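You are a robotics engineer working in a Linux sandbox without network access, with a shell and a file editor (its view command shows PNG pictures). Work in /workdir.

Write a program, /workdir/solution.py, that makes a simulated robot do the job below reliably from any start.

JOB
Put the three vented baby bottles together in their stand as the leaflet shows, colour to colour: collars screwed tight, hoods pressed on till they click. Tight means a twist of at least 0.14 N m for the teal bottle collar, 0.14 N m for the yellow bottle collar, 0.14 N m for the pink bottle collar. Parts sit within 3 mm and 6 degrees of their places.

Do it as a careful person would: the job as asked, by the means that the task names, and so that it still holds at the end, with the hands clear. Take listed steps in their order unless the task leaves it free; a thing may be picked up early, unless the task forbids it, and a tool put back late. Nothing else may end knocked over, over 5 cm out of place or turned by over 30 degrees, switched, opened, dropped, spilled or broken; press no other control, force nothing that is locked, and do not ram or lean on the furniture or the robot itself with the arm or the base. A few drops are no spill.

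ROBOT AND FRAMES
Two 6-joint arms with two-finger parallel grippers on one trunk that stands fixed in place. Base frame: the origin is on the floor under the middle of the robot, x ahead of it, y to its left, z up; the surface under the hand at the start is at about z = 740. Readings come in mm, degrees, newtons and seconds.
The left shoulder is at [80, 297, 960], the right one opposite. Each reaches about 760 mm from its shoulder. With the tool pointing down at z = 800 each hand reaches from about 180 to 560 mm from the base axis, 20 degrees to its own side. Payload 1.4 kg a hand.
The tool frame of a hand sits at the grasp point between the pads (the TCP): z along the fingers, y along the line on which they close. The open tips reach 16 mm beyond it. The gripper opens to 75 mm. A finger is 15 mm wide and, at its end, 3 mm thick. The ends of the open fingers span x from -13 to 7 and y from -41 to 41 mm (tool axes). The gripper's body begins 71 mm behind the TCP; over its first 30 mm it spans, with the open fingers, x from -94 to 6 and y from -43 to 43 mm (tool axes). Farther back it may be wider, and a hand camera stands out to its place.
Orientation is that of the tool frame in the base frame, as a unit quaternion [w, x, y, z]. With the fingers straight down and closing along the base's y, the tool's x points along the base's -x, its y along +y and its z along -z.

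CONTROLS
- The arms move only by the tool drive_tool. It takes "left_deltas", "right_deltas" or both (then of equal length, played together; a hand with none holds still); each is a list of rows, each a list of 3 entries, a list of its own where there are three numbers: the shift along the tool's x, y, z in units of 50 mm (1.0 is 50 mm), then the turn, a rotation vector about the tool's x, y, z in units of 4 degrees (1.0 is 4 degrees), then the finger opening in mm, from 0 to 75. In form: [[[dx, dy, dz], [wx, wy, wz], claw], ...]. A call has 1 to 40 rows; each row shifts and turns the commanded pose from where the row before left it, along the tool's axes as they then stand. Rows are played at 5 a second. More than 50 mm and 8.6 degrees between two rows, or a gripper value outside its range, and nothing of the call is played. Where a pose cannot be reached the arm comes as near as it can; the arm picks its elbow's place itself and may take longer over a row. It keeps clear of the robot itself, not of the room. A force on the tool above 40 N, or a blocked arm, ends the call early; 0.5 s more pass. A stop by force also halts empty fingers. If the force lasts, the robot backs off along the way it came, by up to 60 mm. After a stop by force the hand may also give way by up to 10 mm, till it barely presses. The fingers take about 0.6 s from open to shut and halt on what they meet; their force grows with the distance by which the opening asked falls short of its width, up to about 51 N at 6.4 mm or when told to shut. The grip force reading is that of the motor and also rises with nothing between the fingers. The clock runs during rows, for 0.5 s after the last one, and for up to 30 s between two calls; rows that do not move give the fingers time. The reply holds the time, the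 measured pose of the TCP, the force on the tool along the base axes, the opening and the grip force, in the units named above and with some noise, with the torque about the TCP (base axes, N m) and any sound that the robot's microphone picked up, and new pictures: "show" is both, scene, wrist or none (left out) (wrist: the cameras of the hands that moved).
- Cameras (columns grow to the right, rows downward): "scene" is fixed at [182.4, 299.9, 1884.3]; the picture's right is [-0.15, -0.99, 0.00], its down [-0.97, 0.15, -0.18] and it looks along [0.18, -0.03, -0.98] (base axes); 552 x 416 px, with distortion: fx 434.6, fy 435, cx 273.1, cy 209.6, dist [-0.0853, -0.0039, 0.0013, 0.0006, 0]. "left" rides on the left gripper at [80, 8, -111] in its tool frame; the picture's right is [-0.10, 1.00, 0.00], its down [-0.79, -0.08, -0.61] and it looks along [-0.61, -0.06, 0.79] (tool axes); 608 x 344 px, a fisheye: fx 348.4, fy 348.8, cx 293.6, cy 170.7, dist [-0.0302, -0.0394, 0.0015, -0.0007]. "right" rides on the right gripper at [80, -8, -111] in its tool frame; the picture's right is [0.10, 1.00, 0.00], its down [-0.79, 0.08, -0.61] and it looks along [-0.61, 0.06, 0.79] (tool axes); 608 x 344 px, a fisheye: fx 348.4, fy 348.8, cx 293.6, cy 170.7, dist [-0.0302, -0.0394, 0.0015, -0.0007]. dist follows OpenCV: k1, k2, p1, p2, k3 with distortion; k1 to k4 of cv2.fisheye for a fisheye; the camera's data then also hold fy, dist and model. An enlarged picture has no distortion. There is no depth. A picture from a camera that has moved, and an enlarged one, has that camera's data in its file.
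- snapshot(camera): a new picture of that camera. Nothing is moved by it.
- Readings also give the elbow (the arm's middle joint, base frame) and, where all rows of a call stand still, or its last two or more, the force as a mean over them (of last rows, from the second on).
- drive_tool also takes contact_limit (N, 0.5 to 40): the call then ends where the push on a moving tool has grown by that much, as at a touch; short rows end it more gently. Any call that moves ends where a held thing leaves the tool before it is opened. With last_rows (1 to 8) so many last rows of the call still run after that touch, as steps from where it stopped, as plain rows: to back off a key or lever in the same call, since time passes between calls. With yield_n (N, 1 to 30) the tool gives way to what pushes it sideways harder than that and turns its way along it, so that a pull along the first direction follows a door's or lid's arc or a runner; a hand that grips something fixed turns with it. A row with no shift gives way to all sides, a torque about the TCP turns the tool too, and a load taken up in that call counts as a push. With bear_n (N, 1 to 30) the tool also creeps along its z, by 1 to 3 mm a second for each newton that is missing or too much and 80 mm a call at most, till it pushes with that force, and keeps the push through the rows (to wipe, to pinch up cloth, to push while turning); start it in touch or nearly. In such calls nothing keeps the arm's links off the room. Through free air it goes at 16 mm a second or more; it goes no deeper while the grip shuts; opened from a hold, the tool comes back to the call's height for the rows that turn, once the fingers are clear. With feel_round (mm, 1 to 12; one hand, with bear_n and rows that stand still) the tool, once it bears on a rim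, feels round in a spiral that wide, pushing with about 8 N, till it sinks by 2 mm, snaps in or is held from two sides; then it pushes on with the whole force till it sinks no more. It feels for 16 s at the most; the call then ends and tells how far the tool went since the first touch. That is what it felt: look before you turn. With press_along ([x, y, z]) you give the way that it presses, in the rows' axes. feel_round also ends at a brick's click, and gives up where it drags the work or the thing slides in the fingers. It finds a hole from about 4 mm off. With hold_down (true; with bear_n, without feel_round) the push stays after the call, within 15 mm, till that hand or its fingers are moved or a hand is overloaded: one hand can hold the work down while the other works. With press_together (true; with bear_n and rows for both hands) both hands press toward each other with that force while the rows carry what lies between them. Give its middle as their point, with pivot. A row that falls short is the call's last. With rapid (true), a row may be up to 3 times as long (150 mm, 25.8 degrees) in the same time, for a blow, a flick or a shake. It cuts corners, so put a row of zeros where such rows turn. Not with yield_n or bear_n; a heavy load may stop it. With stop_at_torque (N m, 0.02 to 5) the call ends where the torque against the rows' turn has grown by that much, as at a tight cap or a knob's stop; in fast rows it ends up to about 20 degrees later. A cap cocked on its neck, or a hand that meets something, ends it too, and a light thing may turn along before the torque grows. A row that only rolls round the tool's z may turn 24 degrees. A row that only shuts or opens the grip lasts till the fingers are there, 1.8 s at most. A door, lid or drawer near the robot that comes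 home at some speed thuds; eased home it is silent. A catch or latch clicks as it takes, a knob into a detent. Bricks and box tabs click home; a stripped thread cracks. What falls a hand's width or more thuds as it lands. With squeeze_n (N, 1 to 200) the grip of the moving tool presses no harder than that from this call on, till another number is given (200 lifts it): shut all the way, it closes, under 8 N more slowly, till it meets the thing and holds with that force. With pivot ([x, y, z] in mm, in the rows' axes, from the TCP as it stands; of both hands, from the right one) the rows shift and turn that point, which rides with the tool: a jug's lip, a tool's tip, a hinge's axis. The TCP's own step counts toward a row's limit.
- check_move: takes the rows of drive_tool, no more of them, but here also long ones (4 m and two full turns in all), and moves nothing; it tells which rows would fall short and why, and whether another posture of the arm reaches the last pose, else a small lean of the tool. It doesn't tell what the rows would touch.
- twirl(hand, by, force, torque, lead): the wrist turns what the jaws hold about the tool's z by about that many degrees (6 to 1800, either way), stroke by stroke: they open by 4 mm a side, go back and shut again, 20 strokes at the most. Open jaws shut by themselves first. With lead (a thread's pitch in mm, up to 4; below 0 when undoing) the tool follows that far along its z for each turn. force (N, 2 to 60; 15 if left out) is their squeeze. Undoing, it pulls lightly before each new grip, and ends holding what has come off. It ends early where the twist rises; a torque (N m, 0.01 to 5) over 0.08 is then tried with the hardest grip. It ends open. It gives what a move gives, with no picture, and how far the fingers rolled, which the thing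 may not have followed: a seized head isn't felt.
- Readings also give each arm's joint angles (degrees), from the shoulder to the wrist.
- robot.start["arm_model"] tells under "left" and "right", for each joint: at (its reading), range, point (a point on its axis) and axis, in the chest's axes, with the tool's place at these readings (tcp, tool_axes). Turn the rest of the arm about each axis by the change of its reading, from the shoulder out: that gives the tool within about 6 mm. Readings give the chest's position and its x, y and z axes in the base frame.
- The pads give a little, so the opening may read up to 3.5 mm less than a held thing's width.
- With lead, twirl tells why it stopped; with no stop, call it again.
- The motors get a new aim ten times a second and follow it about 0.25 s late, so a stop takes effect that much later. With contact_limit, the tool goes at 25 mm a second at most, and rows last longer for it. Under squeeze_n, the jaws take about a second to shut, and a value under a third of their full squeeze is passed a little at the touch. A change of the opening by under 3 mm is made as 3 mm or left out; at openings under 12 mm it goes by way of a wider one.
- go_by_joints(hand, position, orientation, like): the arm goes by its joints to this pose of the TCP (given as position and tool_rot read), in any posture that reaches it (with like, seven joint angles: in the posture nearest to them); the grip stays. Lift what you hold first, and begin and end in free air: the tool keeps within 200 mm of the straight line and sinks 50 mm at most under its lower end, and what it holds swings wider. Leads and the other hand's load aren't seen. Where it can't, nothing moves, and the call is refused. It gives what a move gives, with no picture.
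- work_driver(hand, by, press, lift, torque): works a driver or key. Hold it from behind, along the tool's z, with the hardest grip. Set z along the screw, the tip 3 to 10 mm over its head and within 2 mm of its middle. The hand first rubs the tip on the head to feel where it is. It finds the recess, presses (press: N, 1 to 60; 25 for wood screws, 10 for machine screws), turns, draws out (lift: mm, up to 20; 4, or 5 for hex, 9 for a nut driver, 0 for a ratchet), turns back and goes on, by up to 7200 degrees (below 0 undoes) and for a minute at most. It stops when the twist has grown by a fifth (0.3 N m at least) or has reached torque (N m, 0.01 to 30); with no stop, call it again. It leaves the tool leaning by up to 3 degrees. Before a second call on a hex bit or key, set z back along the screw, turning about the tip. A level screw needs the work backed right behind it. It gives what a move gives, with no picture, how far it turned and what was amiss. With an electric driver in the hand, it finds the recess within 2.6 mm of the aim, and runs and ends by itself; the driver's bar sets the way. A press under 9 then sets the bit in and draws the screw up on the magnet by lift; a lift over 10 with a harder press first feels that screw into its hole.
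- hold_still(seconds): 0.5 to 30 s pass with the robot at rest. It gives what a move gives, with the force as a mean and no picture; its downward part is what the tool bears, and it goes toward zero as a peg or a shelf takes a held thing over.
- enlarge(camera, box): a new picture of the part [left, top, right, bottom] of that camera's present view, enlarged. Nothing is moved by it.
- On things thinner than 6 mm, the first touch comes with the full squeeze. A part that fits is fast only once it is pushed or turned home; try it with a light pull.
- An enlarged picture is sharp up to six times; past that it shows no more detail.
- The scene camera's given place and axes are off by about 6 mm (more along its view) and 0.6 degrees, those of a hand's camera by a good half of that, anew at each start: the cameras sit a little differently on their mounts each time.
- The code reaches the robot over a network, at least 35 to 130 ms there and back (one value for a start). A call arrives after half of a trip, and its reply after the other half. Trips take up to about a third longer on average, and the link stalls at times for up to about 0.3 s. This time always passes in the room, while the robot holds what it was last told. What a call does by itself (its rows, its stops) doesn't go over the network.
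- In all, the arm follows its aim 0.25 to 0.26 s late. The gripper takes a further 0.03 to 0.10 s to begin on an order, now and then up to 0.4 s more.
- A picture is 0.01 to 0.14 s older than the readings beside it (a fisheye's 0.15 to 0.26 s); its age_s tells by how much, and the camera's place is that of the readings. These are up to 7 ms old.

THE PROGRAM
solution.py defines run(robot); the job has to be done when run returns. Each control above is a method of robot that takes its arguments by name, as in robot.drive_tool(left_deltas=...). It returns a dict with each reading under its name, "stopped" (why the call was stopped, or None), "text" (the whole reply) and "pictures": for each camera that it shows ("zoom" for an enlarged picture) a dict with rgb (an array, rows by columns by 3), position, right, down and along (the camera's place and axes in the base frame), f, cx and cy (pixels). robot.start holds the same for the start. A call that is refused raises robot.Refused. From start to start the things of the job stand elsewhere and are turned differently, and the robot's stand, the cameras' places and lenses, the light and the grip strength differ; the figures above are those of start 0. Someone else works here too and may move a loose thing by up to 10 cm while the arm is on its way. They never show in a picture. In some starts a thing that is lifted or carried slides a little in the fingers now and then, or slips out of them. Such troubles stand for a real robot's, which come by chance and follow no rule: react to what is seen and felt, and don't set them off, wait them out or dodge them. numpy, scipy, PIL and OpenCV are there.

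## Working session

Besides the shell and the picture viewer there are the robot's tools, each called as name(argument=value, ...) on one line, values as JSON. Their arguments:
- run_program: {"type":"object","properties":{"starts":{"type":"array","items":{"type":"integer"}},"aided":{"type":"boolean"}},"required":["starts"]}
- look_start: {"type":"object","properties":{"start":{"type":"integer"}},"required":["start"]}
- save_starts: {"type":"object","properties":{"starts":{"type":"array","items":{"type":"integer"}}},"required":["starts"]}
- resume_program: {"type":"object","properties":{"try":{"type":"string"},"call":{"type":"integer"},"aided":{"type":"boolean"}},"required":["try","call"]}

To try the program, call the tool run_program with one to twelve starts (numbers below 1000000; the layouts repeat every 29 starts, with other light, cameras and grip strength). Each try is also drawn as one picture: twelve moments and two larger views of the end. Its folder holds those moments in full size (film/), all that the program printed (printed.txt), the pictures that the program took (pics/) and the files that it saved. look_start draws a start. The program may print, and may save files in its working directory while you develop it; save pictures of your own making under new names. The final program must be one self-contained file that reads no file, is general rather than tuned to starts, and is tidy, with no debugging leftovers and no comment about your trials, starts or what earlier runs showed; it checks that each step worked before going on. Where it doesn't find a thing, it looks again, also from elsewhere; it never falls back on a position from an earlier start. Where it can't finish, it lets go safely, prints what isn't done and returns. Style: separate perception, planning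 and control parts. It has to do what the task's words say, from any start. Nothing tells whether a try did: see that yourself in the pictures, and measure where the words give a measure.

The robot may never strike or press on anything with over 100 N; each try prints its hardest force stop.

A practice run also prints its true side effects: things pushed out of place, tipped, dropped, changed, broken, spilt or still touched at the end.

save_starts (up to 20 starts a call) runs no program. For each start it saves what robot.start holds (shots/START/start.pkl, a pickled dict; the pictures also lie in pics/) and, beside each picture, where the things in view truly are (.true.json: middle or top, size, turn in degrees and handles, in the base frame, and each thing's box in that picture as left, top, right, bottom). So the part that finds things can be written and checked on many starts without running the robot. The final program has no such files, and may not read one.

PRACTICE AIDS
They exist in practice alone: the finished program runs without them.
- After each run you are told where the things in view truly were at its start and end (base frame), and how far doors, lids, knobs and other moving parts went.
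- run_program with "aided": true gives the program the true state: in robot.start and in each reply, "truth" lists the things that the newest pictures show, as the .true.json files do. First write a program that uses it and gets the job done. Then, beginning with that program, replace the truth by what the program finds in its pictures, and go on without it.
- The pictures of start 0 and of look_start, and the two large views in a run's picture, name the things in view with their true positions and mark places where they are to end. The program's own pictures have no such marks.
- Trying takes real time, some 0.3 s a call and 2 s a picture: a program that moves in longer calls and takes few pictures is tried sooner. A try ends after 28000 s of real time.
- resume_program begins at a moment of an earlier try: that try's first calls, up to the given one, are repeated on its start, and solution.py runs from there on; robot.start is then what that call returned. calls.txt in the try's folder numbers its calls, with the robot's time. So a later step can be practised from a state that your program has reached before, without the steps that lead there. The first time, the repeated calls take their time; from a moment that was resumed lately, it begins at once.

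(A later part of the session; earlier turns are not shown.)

```bash
cd /workdir && cat src/f_planning.py
```

```text
# ======================================================================================
# Planning: how to hold each part, which arm takes it, and the ways between the things.
# ======================================================================================

class Setback(Exception):
    """A step did not work out; the job looks again and retries it."""


LEANS = np.array([-30, -20, -10, 0, 8, 15, 22, 28, 34, 40, 45, 49, 52, 55, 64]) * DEG
SIDE_LEANS = np.array([-150, -135, -120, -105, -90, -75, -60, -45, 78, 90, 105, 120, 135, 150]) * DEG
APPROACH = 75.0
HEADROOM = 14.0
PARKED = {"left": np.array([65, -35, 130, 70, 0, 0]) * DEG, "right": np.array([-12, -35, 130, 70, 0, 0]) * DEG}
WAITING = {"left": np.array([25, -12, 108, 72, 0, 0]) * DEG, "right": np.array([-5, -12, 108, 72, 0, 0]) * DEG}
LOOKOUTS = {"left": np.array([(-20, -10, 110, 76, 0, -20), (-32, 10, 82, 76, -10, -40), (-10, 20, 70, 70, 0, -15),
                              (-8, 10, 82, 76, 0, -40), (2, 20, 72, 76, 10, 5), (20, 18, 80, 62, 0, -40)]) * DEG,
            "right": np.array([(40, -10, 102, 76, 0, 40), (30, 20, 72, 76, -10, 0), (0, 10, 90, 70, 0, -40),
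                               (-10, -10, 110, 76, 10, -20)]) * DEG}

Move = collections.namedtuple("Move", "cost side part held spot")
Move.__doc__ = "An arm takes a part so that it sits as held in the tool's frame; spot is a stopover on the table, if any."


def opening_for(place):
    """How far the fingers open round a part at a place; round an upright vent, wider than its flange."""
    return 54.0 if place.kind == "vent" and place.axis[2] > 0.9 else HANDLING[place.kind].width + 18


def in_hand(part, lean, height=None):
    """A part in the frame of the tool that pinches it with this lean against its axis."""
    axis = UP @ tool_axes(0, lean)
    height = height or HANDLING[part.kind].grip + 2.2 * ramp(lean ** 2, 0, (50 * DEG) ** 2)
    return part.moved(PINCH - axis * height, axis)


def holds(part):
    """The ways to hold a part that serve to set it into its place."""
    return [in_hand(part, lean) for lean in LEANS]


def side_holds(part):
    """More ways to hold a part, which only serve to lay it down elsewhere; a vent may be taken by its tube."""
    if part.kind != "vent":
        return [in_hand(part, lean, HANDLING[part.kind].grip) for lean in SIDE_LEANS]
    return [in_hand(part, lean * DEG) for lean in (-42, 78, 88, 97)] + [
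        in_hand(part, lean, height) for lean in SIDE_LEANS if not -50 * DEG < lean < 85 * DEG for height in (36, 17)]


def ways_to_lie(part):
    return [resting(part, part.middle()[:2], OTHER_TILTS[part.kind][0] * DEG, yaw * DEG) for yaw in range(0, 360, 45)]


def centred(held):
    """A part in the tool's frame, once the closing fingers have brought it square and to their middle."""
    height, axis = pinched_at(held), unit(held.axis * [1, 0, 1])
    return held.moved(held.at(height) * [1, 0, 1] - height * axis, axis)


def carrying(held, place, axes, spins=0.0):
    """The tool's pose nearest to these axes that has the held part at a place, then spun round the part's axis."""
    frame = place.axes()
    axes = frame @ rot_z(spins) @ frame.T @ swing(axes @ held.axis, place.axis) @ axes
    return place.foot - axes @ held.foot, axes


def way_out(place, axes):
    """The shift that takes a part clear of the table, of what it sits in or of what it lies under."""
    if place.kind == "vent" and abs(place.axis[2]) < 0.9:
        return HEADROOM * UP - axes[..., 2] * [90, 90, 8]
    if place.foot[2] < TABLE + 4 or place.axis[2] < 0.9:
        return HEADROOM * UP - 20 * axes[..., 2]
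    return (HEADROOM + HANDLING[place.kind].entry) * UP


def filled(corners, spacing):
    """Points on all lines between the corners of a convex body."""
    share = np.linspace(0, 1, 40)[:, None, None, None]
    points = (corners[:, None] * share + corners * (1 - share)).reshape(-1, 3)
    return points[np.unique(np.round(points / spacing), axis=0, return_index=True)[1]]


def box(low, high):
    return np.array(list(itertools.product(*zip(low, high))), float)


@functools.lru_cache(maxsize=None)
def hand_points(side, opening):
    """Points on the fingers, the gripper's body and its camera, in the tool's frame."""
    finger = np.vstack([filled(piece, spacing) for piece, spacing in zip(FINGER_PIECES, (3, 9, 22))])
    camera = np.array([87, -8 * SIDES[side], -124])
    return np.vstack([(finger + [0, opening / 2, 0]) * [1, sign, 1] for sign in (-1, 1)] + [
        filled(box((-74, -30, -230), (-14, 30, -90)), 30), camera + filled(box([-12] * 3, [12] * 3), 12) @ rot_y(38 * DEG),
        np.linspace((0, 0, -125), camera, 10)])


def strain(q):
    """How awkward postures are: near a joint's limit, with the wrist far round or the elbow almost straight."""
    margin = freedom(q)
    cost = (8 * DEG / np.maximum(margin, DEG)) ** 2 + (q[..., 4] / (45 * DEG)) ** 2 + (q[..., 5] / (110 * DEG)) ** 2
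    cost += (np.maximum(58 * DEG - q[..., 2], 0) / (10 * DEG)) ** 2
    return np.where(margin > 2.5 * DEG, cost, np.inf)


class Terrain:
    """How high things stand over each spot of the table, grown by several margins."""

    CELL, CORNER, SIZE = 2.0, np.array([60.0, -700.0]), np.array([440, 780])
    MARGINS = np.array([0, 2, 4, 7, 11, 16, 24])
    PENALTIES = np.array([300, 50, 16, 6, 2.2, 0.8, 0.25, 0])

    def __init__(self, points, wall):
        heights = np.zeros(self.SIZE, np.float32)
        np.maximum.at(heights, self.cells(points), points[:, 2])
        x, y = self.CORNER[:, None, None] + self.CELL * np.indices(self.SIZE)
        heights[(x < 165) & (np.abs(y) < 425)] = 895
        heights[np.hypot(x - 60, np.abs(y) - 300) < 62] = 1010
        heights[(y < wall) | (x > 900) | (x > 790) & (y < -280)] = 1200
        discs = (cv2.getStructuringElement(cv2.MORPH_ELLIPSE, (m // 2 * 2 + 1,) * 2) for m in self.MARGINS)
        self.levels = np.dstack([cv2.dilate(heights, disc) + m for disc, m in zip(discs, self.MARGINS.tolist())])

    def cells(self, points):
        index = np.clip(((points[..., :2] - self.CORNER) / self.CELL + 0.5).astype(int), 0, self.SIZE - 1)
        return index[..., 0], index[..., 1]

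    def crowding(self, points, table_weights=1.0):
        """A cost for each set of points that grows as it nears something."""
        kept = (points[..., 2:] > self.levels[self.cells(points)]).all(-2).sum(-1)
        over_table = np.searchsorted(self.MARGINS, ((points[..., 2] - TABLE + 3) * table_weights - 3).min(-1))
        return self.PENALTIES[np.minimum(kept, over_table)]

    def cost(self, cloud, tcps, axes):
        """The crowding of points in a tool's frame at some poses; the fingertips may brush the table."""
        return self.crowding(tcps[..., None, :] + cloud @ axes.swapaxes(-1, -2), 1 + 11 * ramp(cloud[:, 2], -30, 0))

    def sight_cost(self, eyes, point):
        """A cost for each eye whose line of sight to a point is cut."""
        lines = point + unit(eyes - point)[..., None, :] * np.arange(45, 260, 6)[:, None]
        return np.minimum(self.crowding(lines, 9.0), 20) / 4


class Planner:
    """Chooses grips, stopovers and routes from what the eyes know."""

    RAISE = np.array([0, -1, 0, 0.8, 0, 0]) * DEG
    SPINS = np.arange(360, 0, -6) * DEG
    DIRECT, AWKWARD, HOPELESS = 22.0, 70.0, 200.0

    def __init__(self, eyes, arms):
        self.eyes, self.arms, self.wall = eyes, arms, -470.0

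    def terrain(self, without=None, more=()):
        """The terrain of all things but a part itself and those on one plumb line with it."""
        bodies = self.eyes.atlas.bodies + self.eyes.stacked()
        self.wall = min([self.wall] + [body.foot[1] - 110 for body in bodies if self.eyes.merits.get(body, 0) > 2])
        plates = [well.at(8) + r * heading(np.arange(120) * 3 * DEG) for well in self.eyes.known("well") for r in (36, 45)]
        bodies = [body for body in bodies if without is None or flat_distance(body.middle(), without.middle()) > 12]
        return Terrain(np.vstack([np.zeros((1, 3)), *plates, *more]
                                 + [thing.points(2.5) for thing in bodies + self.eyes.slabs]), self.wall)

    def cloud(self, arm):
        hand = hand_points(arm.side, round(arm.gap))
        return np.vstack([hand, arm.held.points(8)]) if arm.held else hand

    def spin_costs(self, side, held, place, terrain, and_ways=True):
        """The cost of holding a part at a place at each spin, and of the ways to and from there."""
        model, cloud = self.arms[side].model, hand_points(side, opening_for(place))
        tcps, axes = carrying(held, place, np.eye(3), self.SPINS)
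        poses = np.array([tcps + way_out(place, axes)] + [tcps - k * APPROACH * axes[..., 2] for k in (0, 0.4, 1)]
                         if and_ways else [tcps])
        costs = strain(model.joints(poses, axes)).max(0)
        if place.kind == "hood" and place.foot[2] > TABLE + 100:
            costs += 25 * ramp(angle_between(held.axis, -UP), 38 * DEG, 55 * DEG)  # a leaning wrist can't press hard
        fit = np.isfinite(costs)
        if fit.any():
            costs[fit] += terrain.cost(cloud, poses[:, fit], axes[fit]).max(0)
            costs[fit] += terrain.sight_cost(poses[-1, fit] + axes[fit] @ model.mount()[0], place.at(pinched_at(held)))
            if abs(place.axis[2]) < 0.9:
                costs[fit] += terrain.cost(held.points(8), poses[0, fit], axes[fit])
        return costs, axes

    def stance(self, side, held, place, terrain=None):
        """The least cost of having a held part at a place, and the tool's axes for it."""
        costs, axes = self.spin_costs(side, held, place, terrain or self.terrain(place))
        return costs.min(), axes[costs.argmin()]

    def grips(self, place, terrain=None, ways=holds):
        """For each arm and each way to hold it, the cost of having a part at this place."""
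        terrain = terrain or self.terrain(place)
        return np.array([[self.stance(side, held, place, terrain)[0] for held in ways(place)] for side in SIDES])

    def move(self, part, costs, spot=None, ways=holds):
        """The best of the grips that have these costs."""
        costs = costs + (((LEANS - 12 * DEG) / (25 * DEG)) ** 2 if ways is holds else 5)
        arm, way = np.unravel_index(costs.argmin(), costs.shape)
        return Move(costs.min(), list(SIDES)[arm], part, ways(part)[way], spot)

    def free_spots(self, part, terrain, count):
        """Upright places for a part on free table, the roomiest and most central first."""
        spots = np.array(list(itertools.product(range(270, 531, 20), range(-240, 461, 20), [TABLE])))
        costs = np.hypot(spots[:, 0] - 370, spots[:, 1] * 0.6) / 50
        for radius, height, weight in ((28, 1, 1), (50, 1, 0.01), (75, 50, 0.01), (110, 60, 0.005)):
            disc = np.vstack([heading(np.arange(24) * 15 * DEG) * radius * k for k in (1, 0.5)])
            costs += weight * terrain.crowding(spots[:, None] + disc + height * UP, 99.0)
        chosen = []
        for spot in spots[np.argsort(costs)]:
            if len(chosen) < count and all(flat_distance(spot, other.foot) > 45 for other in chosen):
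                chosen.append(part.moved(spot, UP))
        return chosen

    def best_move(self, errands):
        """The best first move for any of the errands (part, seat, added cost) and its seat; by stopovers if need be."""
        grips = functools.lru_cache(maxsize=None)(self.grips)
        choices = [(self.move(part, grips(part) + grips(seat) + extra), seat) for part, seat, extra in errands]
        part, seat, extra = min(errands, key=lambda errand: grips(errand[0]).min() + grips(errand[1]).min() + errand[2])
        terrain = self.terrain(part)

        def best():
            return min(choices, key=lambda choice: choice[0].cost)

        def onward(spot):
            return self.move(spot, grips(spot, terrain) + grips(seat)).cost + extra + 6

        if best()[0].cost > self.DIRECT:
            choices += [(self.move(part, grips(part) + grips(spot, terrain) + onward(spot), spot), seat)
                        for spot in self.free_spots(part, terrain, 6)]
        if best()[0].cost > self.AWKWARD:
            for spot in self.free_spots(part, terrain, 3):
                for laid in ways_to_lie(spot):
                    stood_up = self.move(laid, grips(laid, terrain) + grips(spot, terrain)).cost + onward(spot) + 15
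                    rest = min(onward(laid), stood_up) + 15
                    choices += [(self.move(part, grips(part, terrain, ways) + grips(laid, terrain, ways) + rest, laid, ways), seat)
                                for ways in (holds, side_holds) if rest < best()[0].cost]
        return best()

    def stopover(self, arm):
        """A place on the table for the part in an arm's hand: upright if that can be done."""
        terrain = self.terrain()
        spots = self.free_spots(arm.held, terrain, 14)
        return min(spots + ways_to_lie(spots[0]),
                   key=lambda spot: self.stance(arm.side, arm.held, spot, terrain)[0] + 50 * (not stands(spot)))

    def stroke(self, side, held, place, terrain):
        """The widest clockwise turn round a part's axis: its cost, the tool's axes at its start, and its angle."""
        costs, axes = self.spin_costs(side, held, place, terrain, and_ways=False)
        best = (np.inf, axes[0], 0)
        for steps in (25, 20, 16, 13, 10, 8, 6, 4):
            worst = np.max([np.roll(costs, -k) for k in range(steps + 1)], axis=0) + 60 / steps
            best = min(best, (worst.min(), axes[worst.argmin()], steps * 6 * DEG), key=lambda choice: choice[0])
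        return best

    def screwing(self, collar):
        """The arm, the grip, the first axes and the angle of the strokes that run a collar down in the stand."""
        terrain, choices = self.terrain(collar), []
        for side, lean in itertools.product(SIDES, LEANS[LEANS > 0]):
            held = in_hand(collar, lean)
            cost, axes, angle = self.stroke(side, held, collar, terrain)
            choices.append((cost + ((lean - 14 * DEG) / (15 * DEG)) ** 2, side, held, axes, angle))
        best = min(choices, key=lambda choice: choice[0])
        if best[0] > self.HOPELESS:
            raise Setback(f"no way to turn the {collar}")
        return best[1:]

    def meeting(self, arm, helper):
        """Where an arm holds a bottle out for its helper: the place, the arm's axes and stroke, the helper's grip and axes."""
        terrain, choices, s = self.terrain(), [], SIDES[arm.side]
        held = in_hand(arm.held, 90 * DEG, 32)
        for x, y, z, bearing, tilt in itertools.product((340, 390), (20, 70), (900, 940, 980), (55, 80), (50, 65)):
            axis = UP * np.cos(tilt * DEG) - heading(s * bearing * DEG) * np.sin(tilt * DEG)
            place = arm.held.moved(np.array([x, -s * y, z]) - axis * HANDLING["capped"].grip, axis)
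            cost, axes, angle = self.stroke(arm.side, arm.held, place, terrain)
            costs, helper_axes = self.spin_costs(helper.side, held, place, terrain)
            cost += costs.min() + 3 * terrain.crowding(place.points(8) - 12 * UP) + z / 60
            choices.append((cost, place, axes, angle, held, helper_axes[costs.argmin()]))
        return min(choices, key=lambda choice: choice[0])[1:]

    def vantages(self, arm, body, near):
        """Postures from which a hand's camera sees a part from several sides, the best first; near is where it goes next."""
        point = body.at(0.7 * body.shape.height)
        bearing = np.arctan2(*(point - arm_base(arm.side))[1::-1])
        turns, leans, aside, far = np.array(list(itertools.product(
            np.arange(-60, 61, 20) * DEG, np.arange(-25, 46, 14) * DEG, (-0.36, 0.36) if arm.held else (0,),
            (260, 320, 400)))).T
        axes = tool_axes(bearing + turns, leans)
        rays = np.einsum("nij,nj->ni", axes, unit(np.c_[np.full(len(far), -0.42), aside, np.ones(len(far))]))
        eyes = point - far[:, None] * rays
        tcps = eyes - axes @ arm.model.mount()[0]
        q, terrain, chosen = arm.model.joints(tcps, axes), self.terrain(), []
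        costs = (strain(q) + np.nan_to_num(np.abs(q - near).max(1)) + leans ** 2 + far / 80
                 + np.maximum(900 - tcps[:, 2], 0) / 8 + 3 * terrain.cost(self.cloud(arm), tcps - 15 * UP, axes)
                 + 2 * self.terrain(body).sight_cost(eyes, point))
        while len(chosen) < 3 and costs.min() < 100:
            chosen.append(q[costs.argmin()])
            costs = costs + 30 * ramp(rays @ rays[costs.argmin()], np.cos(35 * DEG), 1)
        return chosen

    def route(self, arm, goal, more=()):
        """A path of joint angles to a goal that rises over whatever is in the way."""
        if not freedom(goal) > 0:
            raise Setback("a place is out of reach")
        paths = []
        for first, last in itertools.product((0, 4, 9, 15, 23), repeat=2):
            corners = np.clip([arm.q, arm.q + first * self.RAISE, goal + last * self.RAISE, goal], JOINT_LOW, JOINT_HIGH)
            legs = np.vstack([np.linspace(a, b, n) for a, b, n in zip(corners, corners[1:], (6, 24, 6))])
            paths.append(np.vstack([(legs[:-2] + legs[1:-1] + legs[2:]) / 3, goal]))
        tcps, axes = arm.model.tool(np.array(paths))
        crowding = self.terrain(more=more).cost(self.cloud(arm), tcps - 10 * UP, axes)
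        steps = np.linalg.norm(np.diff(tcps, axis=1, prepend=tcps[:, :1]), axis=2)
        return paths[(steps * (1 + 6 * crowding)).sum(1).argmin()]
```

```bash
cd /workdir && cat src/c_finding.py
```

```text
# ======================================================================================
# Perception, part 2: finding things by their colour and confirming them by their edges.
# ======================================================================================

COLOURS = ("teal", "yellow", "pink")
HUES = {"teal": (180, 16, 0.2), "pink": (13, 22, 0.18), "yellow": (-72, 18, 0.24)}
MATERIALS = {"bottle": "white", "capped": "white", "vent": "blue", "teat": "yellow"}
OTHER_TILTS = {"well": (), "bottle": (90, 180), "capped": (90,), "vent": (78, 180), "teat": (108,),
               "collar": (90, 180), "hood": (92, 180)}
SHOULDER = 92.0
RACK_HEIGHT = 82.0
HANGING = RACK_HEIGHT - 66.5


def ramp(values, low, high):
    return np.clip((values - low) / (high - low), 0, 1).astype(np.float32)


class Palette:
    """How well each pixel of a view matches each material, with the blue table as the white balance."""

    def __init__(self, view):
        logs = np.log(cv2.GaussianBlur(view.rgb.astype(np.float32), (0, 0), 0.7) + 8)
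        chroma, light = logs[..., 0] - logs[..., 1] + 1j * (logs[..., 2] - logs[..., 1]), logs.max(2)
        table = (np.abs(chroma - (-0.2 + 0.13j)) < 0.16) & (light > 3.7)
        if table.mean() > 0.02:
            chroma = chroma - np.median(chroma.real[table]) - 1j * np.median(chroma.imag[table]) + (-0.2 + 0.13j)
        light = light - (np.median(light[table]) if table.mean() > 0.02 else 4.6)
        self.chroma = chroma - (0.02 - 0.07j)
        depth, lit = np.abs(self.chroma), ramp(light, -1.5, -1.1)
        self.maps = {name: self.near_hue(hue, width) * ramp(depth, 0.7 * least, 1.3 * least) * lit
                     for name, (hue, width, least) in HUES.items()}
        bluish = self.near_hue(140, 14) * lit
        self.maps["blue"] = bluish * ramp(depth + 0.15 * np.clip(light, -0.4, 0.7), 0.39, 0.47)
        self.maps["table"] = bluish * ramp(depth, 0.1, 0.18) * (1 - self.maps["blue"])
        greenish = ramp((self.chroma * np.exp(130j * DEG)).real, 0.045, 0.085)
        self.maps["green"] = greenish * ramp(-depth, -0.3, -0.22) * ramp(light, -0.4, -0.1)
        self.maps["white"] = (1 - greenish) * ramp(-depth, -0.22, -0.14) * ramp(light, -0.1, 0.25)
        self.maps["paper"] = ramp(self.chroma.real, -0.1, -0.04) * ramp(light, -0.1, 0.25)

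    def near_hue(self, hue, width):
        return ramp(-np.abs(np.angle(self.chroma * np.exp(-1j * hue * DEG))), -(width + 8) * DEG, -width * DEG)


def material(body):
    return MATERIALS.get(body.kind, body.colour)


def resting(part, xy, tilt=0.0, yaw=0.0):
    """A part at rest on the table with its middle over xy and its axis tilted toward the yaw."""
    axis, lowest = UP * np.cos(tilt) + heading(yaw) * np.sin(tilt), part.shape.corners @ [-np.sin(tilt), np.cos(tilt)]
    return part.moved(np.r_[xy - axis[:2] * part.shape.height / 2, TABLE - lowest.min()], axis)


def stands(body):
    return abs(body.axis[2]) > 0.999 and not hangs(body)


def hangs(body):
    return body.kind == "vent" and body.axis[2] > 0.9 and body.foot[2] > TABLE + 8


def colour_share(view, body, others, image):
    """How much of a body, just inside its outline, is marked in an image; None if too little of it shows."""
    edges = Edges.of(view, body, others)
    pixels = edges.pixels - edges.across * max(1.5, 2 / view.pixel_size(body.middle()))
    pixels = pixels[edges.outline & ((edges.points - body.foot) @ body.axis < SHOULDER)]
    return float(sample(image, pixels).mean()) if len(pixels) >= 12 else None


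def miscoloured(view, body, others):
    """Whether a coloured part plainly has one of the other colours."""
    return body.kind not in MATERIALS and any((colour_share(view, body, others, view.palette().maps[colour]) or 0) > 0.6
                                              for colour in besides(COLOURS, body.colour))


def blot_out(view, body, image):
    rings = heading(np.arange(0, 360, 20) * DEG) @ body.axes().T
    circles = [view.project(body.at(h) + (r + 1) * rings) for r, h in body.shape.corners]
    if (body.middle() - view.eye) @ view.axes[:, 2] > 40:
        for pair in zip(circles, circles[1:]):
            cv2.fillConvexPoly(image, cv2.convexHull(np.vstack(pair).round().astype(np.int32)), 0)


def band_colour(view, bottle, others):
    """The colour of the band round a bottle's shoulder, where the view shows it plainly."""
    out = heading(np.arange(0, 360, 8) * DEG) @ bottle.axes().T
    band, wall = bottle.at(76.8) + 26.3 * out, bottle.at(68) + 26.3 * out
    plain = view.clear(view.project(band)) & (np.linalg.norm(view.project(band) - view.project(wall), axis=1) > 3)
    plain &= (unit(view.eye - band) * out).sum(1) > 0.25
    for screen in others:
        plain[plain] = ~screen.screens(band[plain], view.eye)
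    if plain.sum() >= 5:
        chroma = view.palette().chroma
        tints = np.array([sample(np.dstack([chroma.real, chroma.imag]).astype(np.float32), view.project(points[plain]))
                          for points in (band, wall)])
        tint = np.median(tints[0] - tints[1], axis=0) @ [1, 1j]
        for colour in COLOURS:
            if abs(tint) > 0.12 and abs(np.angle(tint * np.exp(-1j * HUES[colour][0] * DEG))) < 28 * DEG:
                return colour
    return None


class Slab:
    """A flat rectangle, given by its middle and its two half sides."""

    def __init__(self, middle, first, second):
        self.frame = np.array([middle, first, second], float)

    def placed(self, xy, yaw):
        middle, first, second = self.frame @ rot_z(yaw).T
        return Slab(middle + [*xy, TABLE], first, second)

    def points(self, spacing):
        a, b = (np.linspace(-1, 1, int(2 * np.linalg.norm(side) / spacing) + 2) for side in self.frame[1:])
        return np.array([(1, *pair) for pair in itertools.product(a, b)]) @ self.frame

    def coordinates(self, points):
        middle, first, second = self.frame
        return (points - middle) @ np.linalg.inv([first, second, unit(np.cross(first, second))])

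    def screens(self, points, eye):
        near, far = self.coordinates(points), self.coordinates(eye)
        crossing = near + (far - near) * near[:, 2:] / (near[:, 2:] - far[2] + 1e-9)
        return (near[:, 2] * far[2] < 0) & (np.abs(crossing[:, :2]) < 1).all(1)


RACK = [Slab((0, 0, RACK_HEIGHT), (25, 0, 0), (0, 89, 0)), Slab((0, 0, 3), (39, 0, 0), (0, 90, 0)),
        Slab((0, 88, 42), (25, 0, 0), (0, 0, 40)), Slab((0, -88, 42), (25, 0, 0), (0, 0, 40))]
LEAFLET = [Slab((72, 0, 130), (72, 0, 130), (0, 210, 0)), Slab((75, 0, 2), (75, 0, 0), (0, 210, 0))]


class Plan:
    """Views redrawn as seen from above, in layers at different heights over the table."""

    CELL = 3.0
    LOW, HIGH, BORDER = np.array([135.0, -600.0]), np.array([850.0, 800.0]), 30

    def __init__(self, views):
        self.views, self.layers = views, {}
        self.maps = [{name: image.copy() for name, image in view.palette().maps.items()} for view in views]
        steps = (np.arange(low, high, self.CELL) for low, high in zip(self.LOW, self.HIGH))
        self.cells = np.stack(np.meshgrid(*steps, indexing="ij"), -1)
        self.inner = ((self.cells > self.LOW + self.BORDER) & (self.cells < self.HIGH - self.BORDER)).all(-1)

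    def layer(self, height, name=None):
        """In how many views each cell shows this material, or without a name shows at all."""
        if height not in self.layers:
            points = np.dstack([self.cells, np.full(self.cells.shape[:2], TABLE + height)])
            pixels = [view.project(points) for view in self.views]
            self.layers[height] = [(p, view.clear(p) & ((points - view.eye) @ view.axes[:, 2] > 20))
                                   for view, p in zip(self.views, pixels)]
        if (height, name) not in self.layers:
            self.layers[height, name] = sum(shown * (np.float32(1) if name is None else sample(maps[name], p))
                                            for maps, (p, shown) in zip(self.maps, self.layers[height]))
        return self.layers[height, name]

    def grid(self, radius):
        steps = np.arange(-int(radius / self.CELL), int(radius / self.CELL) + 1) * self.CELL
        return np.stack(np.meshgrid(steps, steps, indexing="ij"), -1)

    def overlap(self, height, name, stencil):
        return cv2.filter2D(self.layer(height, name), -1, stencil.astype(np.float32), borderType=cv2.BORDER_CONSTANT)

    def likeness(self, body):
        """How much each cell looks as if this body, given with its middle over the origin, stood there."""
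        grid = self.grid(np.hypot(body.shape.radius, np.hypot(*body.axis[:2]) * body.shape.height / 2) + 10)
        merit, shown, cells = 0, 0, 1e-9
        for height in range(8, 108, 10):
            inside = body.shape.contains((np.dstack([grid, np.full(grid.shape[:2], TABLE + height)]) - body.foot)
                                         @ body.axes()).astype(np.uint8)
            if inside.any():
                halo = cv2.dilate(inside, np.ones((7, 7))) - cv2.dilate(inside, np.ones((3, 3)))
                merit += self.overlap(height, material(body), inside - 0.6 * halo * (inside.sum() / halo.sum()))
                shown += self.overlap(height, None, inside)
                cells += inside.sum()
        return merit / np.maximum(shown, 0.7 * cells)

    def fixture(self, expected, ruled_out=()):
        """The best place and yaw for patches (height, material, x, y, half depth, half width), and its merit."""
        grid, best = self.grid(max(patch[5] for patch in expected) + 45), (0, None, None)

        def share(yaw, height, name, x, y, *half):
            stencil = (np.abs(grid @ rot_z(yaw)[:2, :2] - (x, y)) < half).all(-1)
            return self.overlap(height, name, stencil) / (self.overlap(height, None, stencil) + 0.2 * stencil.sum())

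        for yaw in np.arange(-40, 40.1, 2.5) * DEG:
            merit = np.prod([share(yaw, *patch) for patch in expected]
                            + [1 - 0.7 * share(yaw, *patch) for patch in ruled_out], axis=0)
            best = max(best, (merit.max(), self.cells.reshape(-1, 2)[merit.argmax()], yaw), key=lambda found: found[0])
        return best


def find_fixtures(views):
    """The slabs of the drying rack and of the leaflet on its easel."""
    plan = Plan(views)
    rack = plan.fixture([(RACK_HEIGHT, "green", 0, 0, 25, 89), (3, "green", 0, 0, 39, 90)])
    face = [(0, "paper", 14, 0, 14, 205), (0, "table", -10, 0, 10, 205), (120, "paper", 66, 0, 20, 205)]
    ends = [patch for s in (-1, 1) for patch in ((0, "table", 16, s * 198, 14, 12), (40, "table", 30, s * 198, 14, 12),
                                                 (0, "paper", 8, s * 230, 8, 15))]
    leaflet = plan.fixture(face, ends)
    return [[slab.placed(*found[1:]) for slab in slabs] if found[0] > 0.08 else []
            for slabs, found in ((RACK, rack), (LEAFLET, leaflet))]


def confirm(view, guess, others):
    """Fits a guessed part to the view; returns how well its whole outline is borne out, and the part."""
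    edges = Edges.of(view, guess, others)
    if edges.outline.sum() < 14:
        return 0, guess
    steps = np.arange(-6, 6.1, min(1.5, 1.5 * view.pixel_size(guess.foot)))
    shifts = np.array(list(itertools.product(steps, steps, [0])))
    moves = view.project(guess.middle() + shifts) - view.project(guess.middle())
    guess = guess.moved(guess.foot + shifts[edges.evidence(view, edges.pixels + moves[:, None]).argmax()])
    fit = Fit(view, guess, others, (4, 4, 0.5), 0 if stands(guess) else 5 * DEG)
    return fit.quality * min(1, 0.25 + fit.shown), fit.body


def seek(view, guess, others, turns, shifts, spread, pivot, squash=np.eye(3)):
    """The best fit of a part that may be off its guess by one of the turns (about its pivot) and one of the shifts."""
    def fitted(body):
        return Fit(view, body, others, spread, 4 * DEG, pivot=pivot, squash=squash)

    best, guesses = fitted(guess), []
    if best.quality < 0.75:
        for vector in turns:
            axis = turn(vector) @ guess.axis
            turned = guess.moved(guess.at(pivot) - pivot * axis, axis)
            edges = Edges.of(view, turned, others, 8, squash=squash)
            if len(edges) >= 10:
                merits = edges.evidence(view, view.project(edges.points + shifts[:, None]))
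                guesses.append((merits.max(), turned.moved(turned.foot + shifts[merits.argmax()])))
    for _, body in sorted(guesses, key=lambda pair: -pair[0])[:4]:
        best = max(best, fitted(body), key=lambda fit: fit.quality + 0.1 * (fit is best))
    return best


def clash(a, b):
    """Whether two parts would take up the same room."""
    spans = [np.array([body.at(h) for h in np.linspace(0.2, 0.8, 4) * body.shape.height]) for body in (a, b)]
    nearest = np.linalg.norm((spans[0][:, None] - spans[1])[..., :2], axis=2).min()
    return nearest < 0.7 * max(a.shape.radius, b.shape.radius) + 6


def overlap_in(view, a, b):
    """Whether two parts would cover much the same pixels of a view."""
    heads = [view.project(body.at(75) if body.kind == "vent" else body.middle()) for body in (a, b)]
    return np.linalg.norm(heads[0] - heads[1]) * view.pixel_size(a.foot) < max(a.shape.radius, b.shape.radius)


def has_support(body, slabs):
    """Whether a part is on the table, or else has the rack's top under its head."""
    return not hangs(body) or any(np.linalg.norm(slab.points(4) - body.at(67), axis=1).min() < 19 for slab in slabs[:1])


def likely_places(plan, part, toppled):
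    """Ways in which a part could be at rest, in the order in which the colours speak for them."""
    models = [resting(part, (0, 0))]
    if part.kind == "vent":
        models.append(models[0].moved(models[0].foot + HANGING * UP))
    if toppled:
        models += [resting(part, (0, 0), tilt * DEG, yaw * DEG) for tilt in OTHER_TILTS[part.kind]
                   for yaw in (range(0, 360, 15) if tilt < 180 else [0])]
    guesses = []
    for model in models:
        merit = cv2.GaussianBlur(plan.likeness(model), (0, 0), 0.7)
        peaks = (merit == cv2.dilate(merit, np.ones((9, 9)))) & (merit > 0.25) & plan.inner
        guesses += [(m, model.moved(model.foot + [*xy, 0])) for m, xy in zip(merit[peaks], plan.cells[peaks])]
    return [guess for _, guess in sorted(guesses, key=lambda pair: -pair[0])]


def find_parts(plan, wanted, known, slabs, toppled=False):
    """Parts like the wanted ones that a view shows besides the known ones, with their merits."""
    view, maps, found, parts = plan.views[0], plan.maps[0], [], {}
    for body in known:
        blot_out(view, body, maps[material(body)])
    for part in wanted:
        guesses = (guess for guess in likely_places(plan, part, toppled)
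                   if has_support(guess, slabs) and not any(clash(guess, body) for body in known))
        count = 40 if toppled else 6 if part.colour else 16
        found += [confirm(view, guess, known + slabs) for guess in itertools.islice(guesses, count)]
    for merit, body in sorted(found, key=lambda pair: -pair[0] - 0.1 * hangs(pair[1])):
        if merit > 0.62 and not any(clash(body, other) for other in (*parts, *known)):
            if (colour_share(view, body, [*parts, *known, *slabs], maps[material(body)]) or 0) > 0.55:
                parts[body] = merit
                blot_out(view, body, maps[material(body)])
    return parts
```

```bash
cd /workdir && cat exp/trace.py; cat L.sh; cat tmp/rev.py; cat tmp/replay.py; cat tmp/u8.py
```

```text
# ---- development tracing (not part of the final program)
import pickle, time, re, traceback, os
np.set_printoptions(precision=1,suppress=True,linewidth=200)
_LOG=open('log.txt','w'); _S=dict(n=0,clock=0,truth=None,depth=0,pic=0)
def log(*a): print('#%d %.0fs'%(_S['n'],_S['clock']),' '*_S['depth'],*a,file=_LOG,flush=True)
class Logged:
    def __init__(s,robot): s.r=robot; s.start=robot.start; s.Refused=robot.Refused
    def __getattr__(s,name):
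        f=getattr(s.r,name)
        def g(**kw):
            r=f(**kw); _S['n']+=1; _S['clock']=r.get('clock',_S['clock'])
            if name=='snapshot': _S['picture']=r['pictures'][kw['camera']]
            if r.get('truth') and name!='drive_tool': _S['truth']=r['truth']
            extra=[l for l in r['text'].split('\n') if l and not re.match(r'(stops so far|clock|left_|right_|chest|taken|left joints|right joints|[\d.]+ times)',l)]
            if extra or r['stopped']: log('[%s]'%name,extra)
            return r
        return g
def tnear(p,r=40):
    return ' | '.join('%s %s t%d z%s'%(t['name'].split()[-1],np.array(t['centre']).astype(int),t['tilt'],t['foot_top_z'][0]) for t in _S['truth'] or [] if flat_distance(t['centre'],p)<r)
def overlay(view,bodies,name,scale=1.0):
    im=cv2.resize(view.rgb[...,::-1],None,fx=scale,fy=scale,interpolation=cv2.INTER_CUBIC).copy()
    for b in bodies:
        try: px=Edges.of(view,b,[o for o in bodies if o is not b]).pixels
        except Exception: continue
        for u in px: cv2.circle(im,tuple(np.round(((u+.5)*scale-.5)*16).astype(int)),9,(0,0,255),-1,cv2.LINE_AA,4)
    cv2.imwrite(name,im)
def desc(x):
    if isinstance(x,Body): return '%s@%s'%(x,x.foot)+('' if abs(x.axis[2])>.9999 else ' ax%s'%(x.axis/DEG))
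    if isinstance(x,Arm): return x.side
    if isinstance(x,Move): return 'Move(%.0f %s %s lean%.0f %s)'%(x.cost,x.side,desc(x.part),np.arctan2(-x.held.axis[0],-x.held.axis[2])/DEG,desc(x.spot) if x.spot else '')
    return '' if isinstance(x,(View,np.ndarray)) else str(x)
def wrap(cls,name,before=None,after=None,nest=False):
    f=getattr(cls,name)
    def g(self,*a,**k):
        if before: before(self,*a,**k)
        _S['depth']+=nest
        try: r=f(self,*a,**k)
        finally: _S['depth']-=nest
        if after: after(self,r,*a,**k)
        return r
    setattr(cls,name,g)
for _n in ('pick','put_down','insert','run_down','tighten','recover'): wrap(Hands,_n,lambda s,*a,_n=_n:log(_n.upper(),*map(desc,a)),nest=True)
wrap(Job,'search',lambda s:log('SEARCH',s.eyes.missing()),lambda s,r:log('searched; missing',s.eyes.missing()),True)
wrap(Job,'survey',after=lambda s,r:log('SURVEY',[(b,int(s.eyes.merits[b])) for b in s.eyes.atlas.bodies if s.eyes.merits[b]<3],'missing',s.eyes.missing(),'slabs',[x.frame[0] for x in s.eyes.slabs[::4]],'shift',[m.errors[ArmModel.SHIFT] for m in s.eyes.atlas.models.values()]))
_fits=[]
wrap(Fit,'__init__',after=lambda s,r,*a,**k:_fits.append(s) or _fits.__delitem__(slice(0,-8)))
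def _look(s,view,arm=None,**k):
    _S['pic']=_S['n']; _S['view']=view; overlay(view,s.atlas.landmarks(view)[:12]+s.stacked()+s.held(),'v%04d.jpg'%_S['n'])
wrap(Eyes,'look',after=_look)
def _loc(s,r,view,guess,*a,**k):
    f=_fits[-1]; _S['locs']=_S.get('locs',[])[-3:]+[(r,max(x.quality for x in _fits[-2:]))]
    if not r and f.count>24 or f.quality<.65 and f.count>24 or np.linalg.norm(f.body.foot-guess.foot)>2.5: log('locate',guess,'q%.2f n%d'%(f.quality,f.count),'d',f.body.foot-guess.foot,*(['ax',f.body.axis[:2]/DEG] if abs(f.body.axis[2])<.99999 else []),'' if r else 'FAILED')
    if not r and f.count>24: overlay(view,[f.body],'f%04d.jpg'%_S['n'],1.5)
wrap(Eyes,'locate',after=_loc)
def _ref0(s,view,arm): _S['held']=arm.held; _fits.clear()
def _ref(s,r,view,arm):
    _S['hq']=max(f.quality for f in _fits)
    if not r: overlay(view,s.held(),'f%04d.jpg'%_S['n'],1.5)
    if len(_fits)>1 or not r or np.linalg.norm(arm.held.middle()-_S['held'].middle())>1.5: log('held q',np.array([f.quality*100 for f in _fits]).astype(int),'d',arm.held.middle()-_S['held'].middle(),'ang %.1f'%(angle_between(arm.held.axis,_S['held'].axis)/DEG),'' if r else 'FAILED')
wrap(Eyes,'refit_held',_ref0,_ref)
import sys
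wrap(Eyes,'forget',lambda s,b:b in s.merits and _S['clock']>45 and sys._getframe(2).f_code.co_name!='pick' and log('FORGOT',desc(b),'in',sys._getframe(2).f_code.co_name,'merit %.1f'%s.merits[b]))
wrap(Eyes,'note',lambda s,b,*a:_S['clock']>45 and log('note',desc(b),a[:1]))
wrap(Arm,'settle',lambda s,*a:_S.update(n0=_S['n']),lambda s,r,spot,goal,*a:r and log('settle x%d'%(_S['n']-_S['n0']),'step mm',np.prod(s.fine_step(spot,goal),0)[Arm.FINE]))
def _tr0(s,goal,moved): _S['aim']=s.aim
def _tr(s,r,goal,moved):
    d=_S.setdefault('drift',{}).setdefault(s.side,[np.eye(3),np.zeros(3)]); R=s.aim[1]@_S['aim'][1].T
    d[0],d[1]=R@d[0],R@(d[1]+[400,0,850]-_S['aim'][0])+s.aim[0]-[400,0,850]
    print(_S['n'],s.side,*np.round((s.q-goal)/DEG,2),*moved.astype(int),*np.round(d[1],2),*np.round(turn_of(d[0])/DEG,2),*np.round(s.q/DEG),file=_TRIM,flush=True)
_TRIM=open('trim.txt','w'); wrap(Arm,'trim',_tr0,_tr)
wrap(Hands,'close_on',lambda s,arm,part:_S.update(p0=arm.where(PINCH)),lambda s,r,arm,part:log('gap',arm.gap,'crept',arm.where(PINCH)-_S['p0']))
wrap(Eyes,'collar_height',after=lambda s,r,*a:log('collar height %.1f'%r))
wrap(Hands,'lower',after=lambda s,r,arm,well,*a:log('lowered',r,'F',arm.force))
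wrap(Hands,'press_home',after=lambda s,r,arm:log('pressed',r))
wrap(Arm,'orbit',after=lambda s,r,centre,axis,angle,*a,**k:log('orbit %.0f'%(angle/DEG),'off',s.where(PINCH)-centre,'M %.2f'%(s.moment@axis),'F',s.force))
KIND=dict(bottle='bottle',tube='vent',teat='teat',collar='collar',hood='hood',stand='stand')
def tfind(kind,p):
    c=[t for t in _S['truth'] or [] if KIND.get(t['name'].split()[-1])==kind and np.linalg.norm(t['centre']-p)<35]
    return min(c,key=lambda t:np.linalg.norm(t['centre']-p)) if c else None
def _sight(s,r,arm,well):
    h=arm.held.carried(*arm.pose()); view=_S['view']; out=unit((h.middle()-view.eye)*[1,1,0]); B=np.array([out,np.cross(UP,out),UP])
    e=68 if h.kind=='vent' else 0; msg=['sight',h.kind,'lean %.0f'%(np.arccos(-arm.held.axis[2])/DEG),'est',B@(h.at(e)-r.at(e)),'tilt',(B@h.axis/DEG)[:2]]
    a,b=tfind(h.kind,h.middle()),tfind('bottle',well.at(62)) if well.stack and h.kind!='bottle' else None
    if a and b:
        true=np.array(a['centre'])-b['centre']+[0,0,54+8-HANDLING[h.kind].seat-h.shape.height/2]
        msg+=['ERR',B@(h.middle()-r.middle()-true),'truetilt',a['tilt']]
        pickle.dump(dict(pic=_S['picture'],eye=view.eye,axes=view.axes,pose=arm.pose(),gap=arm.gap,kind=h.kind,before=(_S['held'].foot,_S['held'].axis),after=(arm.held.foot,arm.held.axis),well=well.foot,stack=[(x.kind,x.foot) for x in well.stack],seat=r.foot,a=a,b=b),open('s%04d.pkl'%_S['n'],'wb'))
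    log(*msg,'q%.0f'%(100*_S['hq']))
wrap(Hands,'sight_seat',after=_sight)
_cs=Hands.check_seated
def _check(s,arm,well):
    try: _cs(s,arm,well)
    finally: log('truth:',tnear(well.foot))
def _fos(s,r,view,seat):
    f=max(_fits,key=lambda f:f.quality); m=HANDLING[seat.kind].mouth
    log('onseat',seat,'q%.2f n%d'%(f.quality,f.count),'d',f.body.at(m)-seat.at(m),'ax',f.body.axis[:2]/DEG,'' if r else 'FAILED')
    if not r: overlay(view,[f.body],'f%04d.jpg'%_S['n'],1.5)
wrap(Eyes,'find_on_seat',lambda *a:_fits.clear(),_fos)
Hands.check_seated=_check
_print=print
def _p(*a): log('>>>',*a); _print(*a)
class Pick(pickle.Pickler):
    def reducer_override(s,o):
        if isinstance(o,Shape): return (str,('SHAPE',))
        if type(o).__module__==Job.__module__ and not isinstance(o,type):
            return (dict,(),None,None,iter([('__cls',type(o).__name__),('__vars',[(k,[*v.items()] if k=='merits' else v) for k,v in vars(o).items() if k!='robot'])]))
        return NotImplemented
def revive(o,robot,memo):
    if id(o) in memo: return memo[id(o)]
    if isinstance(o,dict) and '__cls' in o:
        c=globals()[o['__cls']]; x=memo[id(o)]=c.__new__(c)
        for k,v in o['__vars']: v=revive(v,robot,memo); setattr(x,k,dict(v) if k=='merits' else v)
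        if c is Body: x.shape=SHAPES[x.kind]
        elif c in (Rig,Eyes): x.robot=robot
        return x
    if isinstance(o,dict): x=memo[id(o)]={}; x.update({k:revive(v,robot,memo) for k,v in o.items()}); return x
    if isinstance(o,list): x=memo[id(o)]=[]; x.extend(revive(v,robot,memo) for v in o); return x
    if type(o) is tuple: return tuple(revive(v,robot,memo) for v in o)
    return o
def _ck(s,step):
    Pick(open('ck%04d.pkl'%_S['n'],'wb')).dump(s); log('== advance',step,'cpu %.0f'%time.process_time())
    if step==STOP_AT or _S['n']>1150: raise KeyboardInterrupt
wrap(Job,'advance',_ck)
RESUME=STOP_AT=None
if os.path.exists('/workdir/exp/options.py'): exec(open('/workdir/exp/options.py').read())
def run(robot):
    global print
    robot=Logged(robot); job=Job(robot)
    if RESUME:
        raw=pickle.load(open(RESUME,'rb')); job=revive(raw,robot,{}); Job.survey=lambda s:None; _S['n']=int(RESUME[-8:-4])
        robot.start=pickle.load(open(os.path.dirname(RESUME)+'/start.pkl','rb'))
    pickle.dump(dict(pictures=dict(scene=robot.start['pictures']['scene'])),open('start.pkl','wb'))
    print=lambda *a,**k: _print(*a,**k) if k else _p(*a)
    for phase in (job.carry_out,job.stand_back):
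        try: phase()
        except (Setback,robot.Refused) as trouble: print('Stopping:',trouble)
        except KeyboardInterrupt: break
        except Exception: print(traceback.format_exc()[-900:]); break
    job.report()
#!/bin/bash
# L.sh run_dir from to [exclude regex]
awk -v a=$2 -v b=$3 '{n=substr($1,2)+0} n>=a&&n<=b' runs/$1/log.txt | grep -vE "RECOVER|advance|forget|${4:-XXXX}" | sed 's/  */ /g; s/stand \[[^|]*| //; s/\[ /[/g' | cut -c1-200
exec(open('/workdir/tmp/off.py').read())
exec(compile(open('/workdir/src/h_job.py').read(),'h_job','exec'))
np.set_printoptions(precision=1,suppress=True,linewidth=200)
_t=open('/workdir/exp/trace.py').read(); exec(_t[_t.index('def revive'):_t.index('def _ck')])
def load(p): return revive(pickle.load(open('/workdir/runs/'+p+'.pkl','rb')),None,{})
def topmap(job,name,extra=()):
    im=np.full((900,1500,3),255,np.uint8)
    px=lambda p:(int(800-p[1]),int(950-p[0]))
    for s in job.eyes.slabs:
        for p in s.points(6): cv2.circle(im,px(p),1,(0,int(min(255,(p[2]-740))),0),-1)
    for b in job.eyes.atlas.bodies:
        for p in b.points(5): cv2.circle(im,px(p),1,(200,0,0),-1)
    for pts in extra:
        for p in pts: cv2.circle(im,px(p),1,(0,0,255),-1)
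    cv2.imwrite(name,im)
exec(open('/workdir/tmp/rev.py').read())
import json,re
from PIL import Image
def pic(f):
    d=json.load(open(f[:-4]+'.json')); d['rgb']=np.array(Image.open(f).convert('RGB')); return d
def quat(q): return Rotation.from_quat([*q[1:],q[0]]).as_matrix()
class RArm:
    held=None; gap=75.
    def __init__(s,side,model): s.side,s.model,s.q,s.slack=side,model,PARKED[side],np.zeros(6)
    def pose(s): return s.model.tool(s.q,s.slack)
class Replay:
    def __init__(s,run):
        s.i=int(run.split('start')[1]); s.start=pickle.load(open(f'/workdir/shots/{s.i%29}/start.pkl','rb'))
        s.files=[f for f in sorted(glob.glob(f'/workdir/runs/{run}/pics/*.png'),key=lambda f:int(f.split('/')[-1].split('_')[0])) if '/000_' not in f]; s.k=0
        s.mount={}
        for side in SIDES:
            p=s.start['pictures'][side]; R=quat(s.start[side+'_tool_rot']); v=View(p)
            s.mount[side]=((v.eye-s.start[side+'_position'])@R,R.T@v.axes)
    def enlarge(s,**k): s.k+=1; return dict(pictures=dict(zoom=pic(s.files[s.k-1])))
    def snapshot(s,camera): s.k+=1; return dict(pictures={camera:pic(s.files[s.k-1])})
    def next_arm(s,arms):
        f=s.files[s.k]; side=f.split('_')[-1][:-4]
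        if side=='zoom': return None
        v=View(pic(f)); R=v.axes@s.mount[side][1].T; arms[side].q=inverse(side,v.eye-R@s.mount[side][0],R); return arms[side]
def truth(i):
    T={}
    for c in ('scene','left','right'):
        for t in json.load(open(f'/workdir/shots/{i}/pics/000_{c}.true.json'))['things']: T[(t['name'],tuple(t['centre']))]=t
    return list(T.values())
def resurvey(run,n=9,hook=None):
    R=Replay(run); at=Atlas(); arms={s:RArm(s,at.models[s]) for s in SIDES}; E=Eyes(R,arms,at)
    views=[E.look(survey=True)]; E.slabs=sum(find_fixtures(views),[])
    if hook: hook(E,views[-1])
    for k in range(n):
        views.append(E.look(R.next_arm(arms),survey=True))
        if hook: hook(E,views[-1])
    return E,views,R
exec(open('/workdir/tmp/replay.py').read())
R=Replay('039_start6'); J=load('039_start6/ck0208'); E=J.eyes; E.robot=R; A=J.rig.arms
e=A['left'].model.errors; sd=np.sqrt(np.diag(E.atlas.covariance))[6:33]
np.set_printoptions(precision=2)
print('off',e[:6]/DEG,sd[:6]/DEG,'\nflex',e[6:10]/DEG,sd[6:10]/DEG,'\nplay',e[10:16]/DEG,'\nshift',e[16:19],sd[16:19],e[19:21]/DEG,'mount',e[21:24],e[24:]/DEG)
T=truth(6)
for b in E.atlas.bodies:
    t=min(T,key=lambda t:flat_distance(t['centre'],b.foot)); print(b,b.foot[:2]-t['centre'][:2],t['centre'],end='; ')
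print()
ims=[]
calls=[l.split() for l in open('runs/039_start6/calls.txt') if l[0].isdigit()]
for n in (210,215,220,225):
    R.k=sum(c[-1] in('snapshot','enlarge') for c in calls[:n-1]); arm=R.next_arm(A); 
    view,cam=E.hand_view(arm,False); view.eye,view.axes=cam.pose(E.atlas.state[6:33]); print(n,arm.q/DEG,view.eye,view.axes[:,2])
    im=view.rgb[...,::-1].copy()
    for s in E.slabs[::4]:
        mm,a,b=s.frame; c=view.project(np.vstack([np.linspace(p,q,30) for p,q in zip([mm+a+b,mm+a-b,mm-a-b,mm-a+b],[mm+a-b,mm-a-b,mm-a+b,mm+a+b])])); cv2.polylines(im,[c.astype(np.int32)],True,(0,0,255),1)
    for u in Edges.of(view,Body('vent',None,[618,408,740])).pixels: cv2.circle(im,tuple(u.round().astype(int)),1,(0,255,0),-1)
    ims.append(im)
    f=find_parts(Plan([view]),[Body('vent',None,[0,0,0])],[],[]); 
    for b in f: g=Fit(view,b,spread=(30,30,30),sway=5*DEG,reaches=(5,3,3,2,2,1.5)); print(b.foot,f[b],'free',g.body.foot,g.body.axis/DEG,g.quality)
cv2.imwrite('tmp/a.png',cv2.resize(np.vstack([np.hstack(ims[:2]),np.hstack(ims[2:])]),None,fx=1.4,fy=1.4))
```

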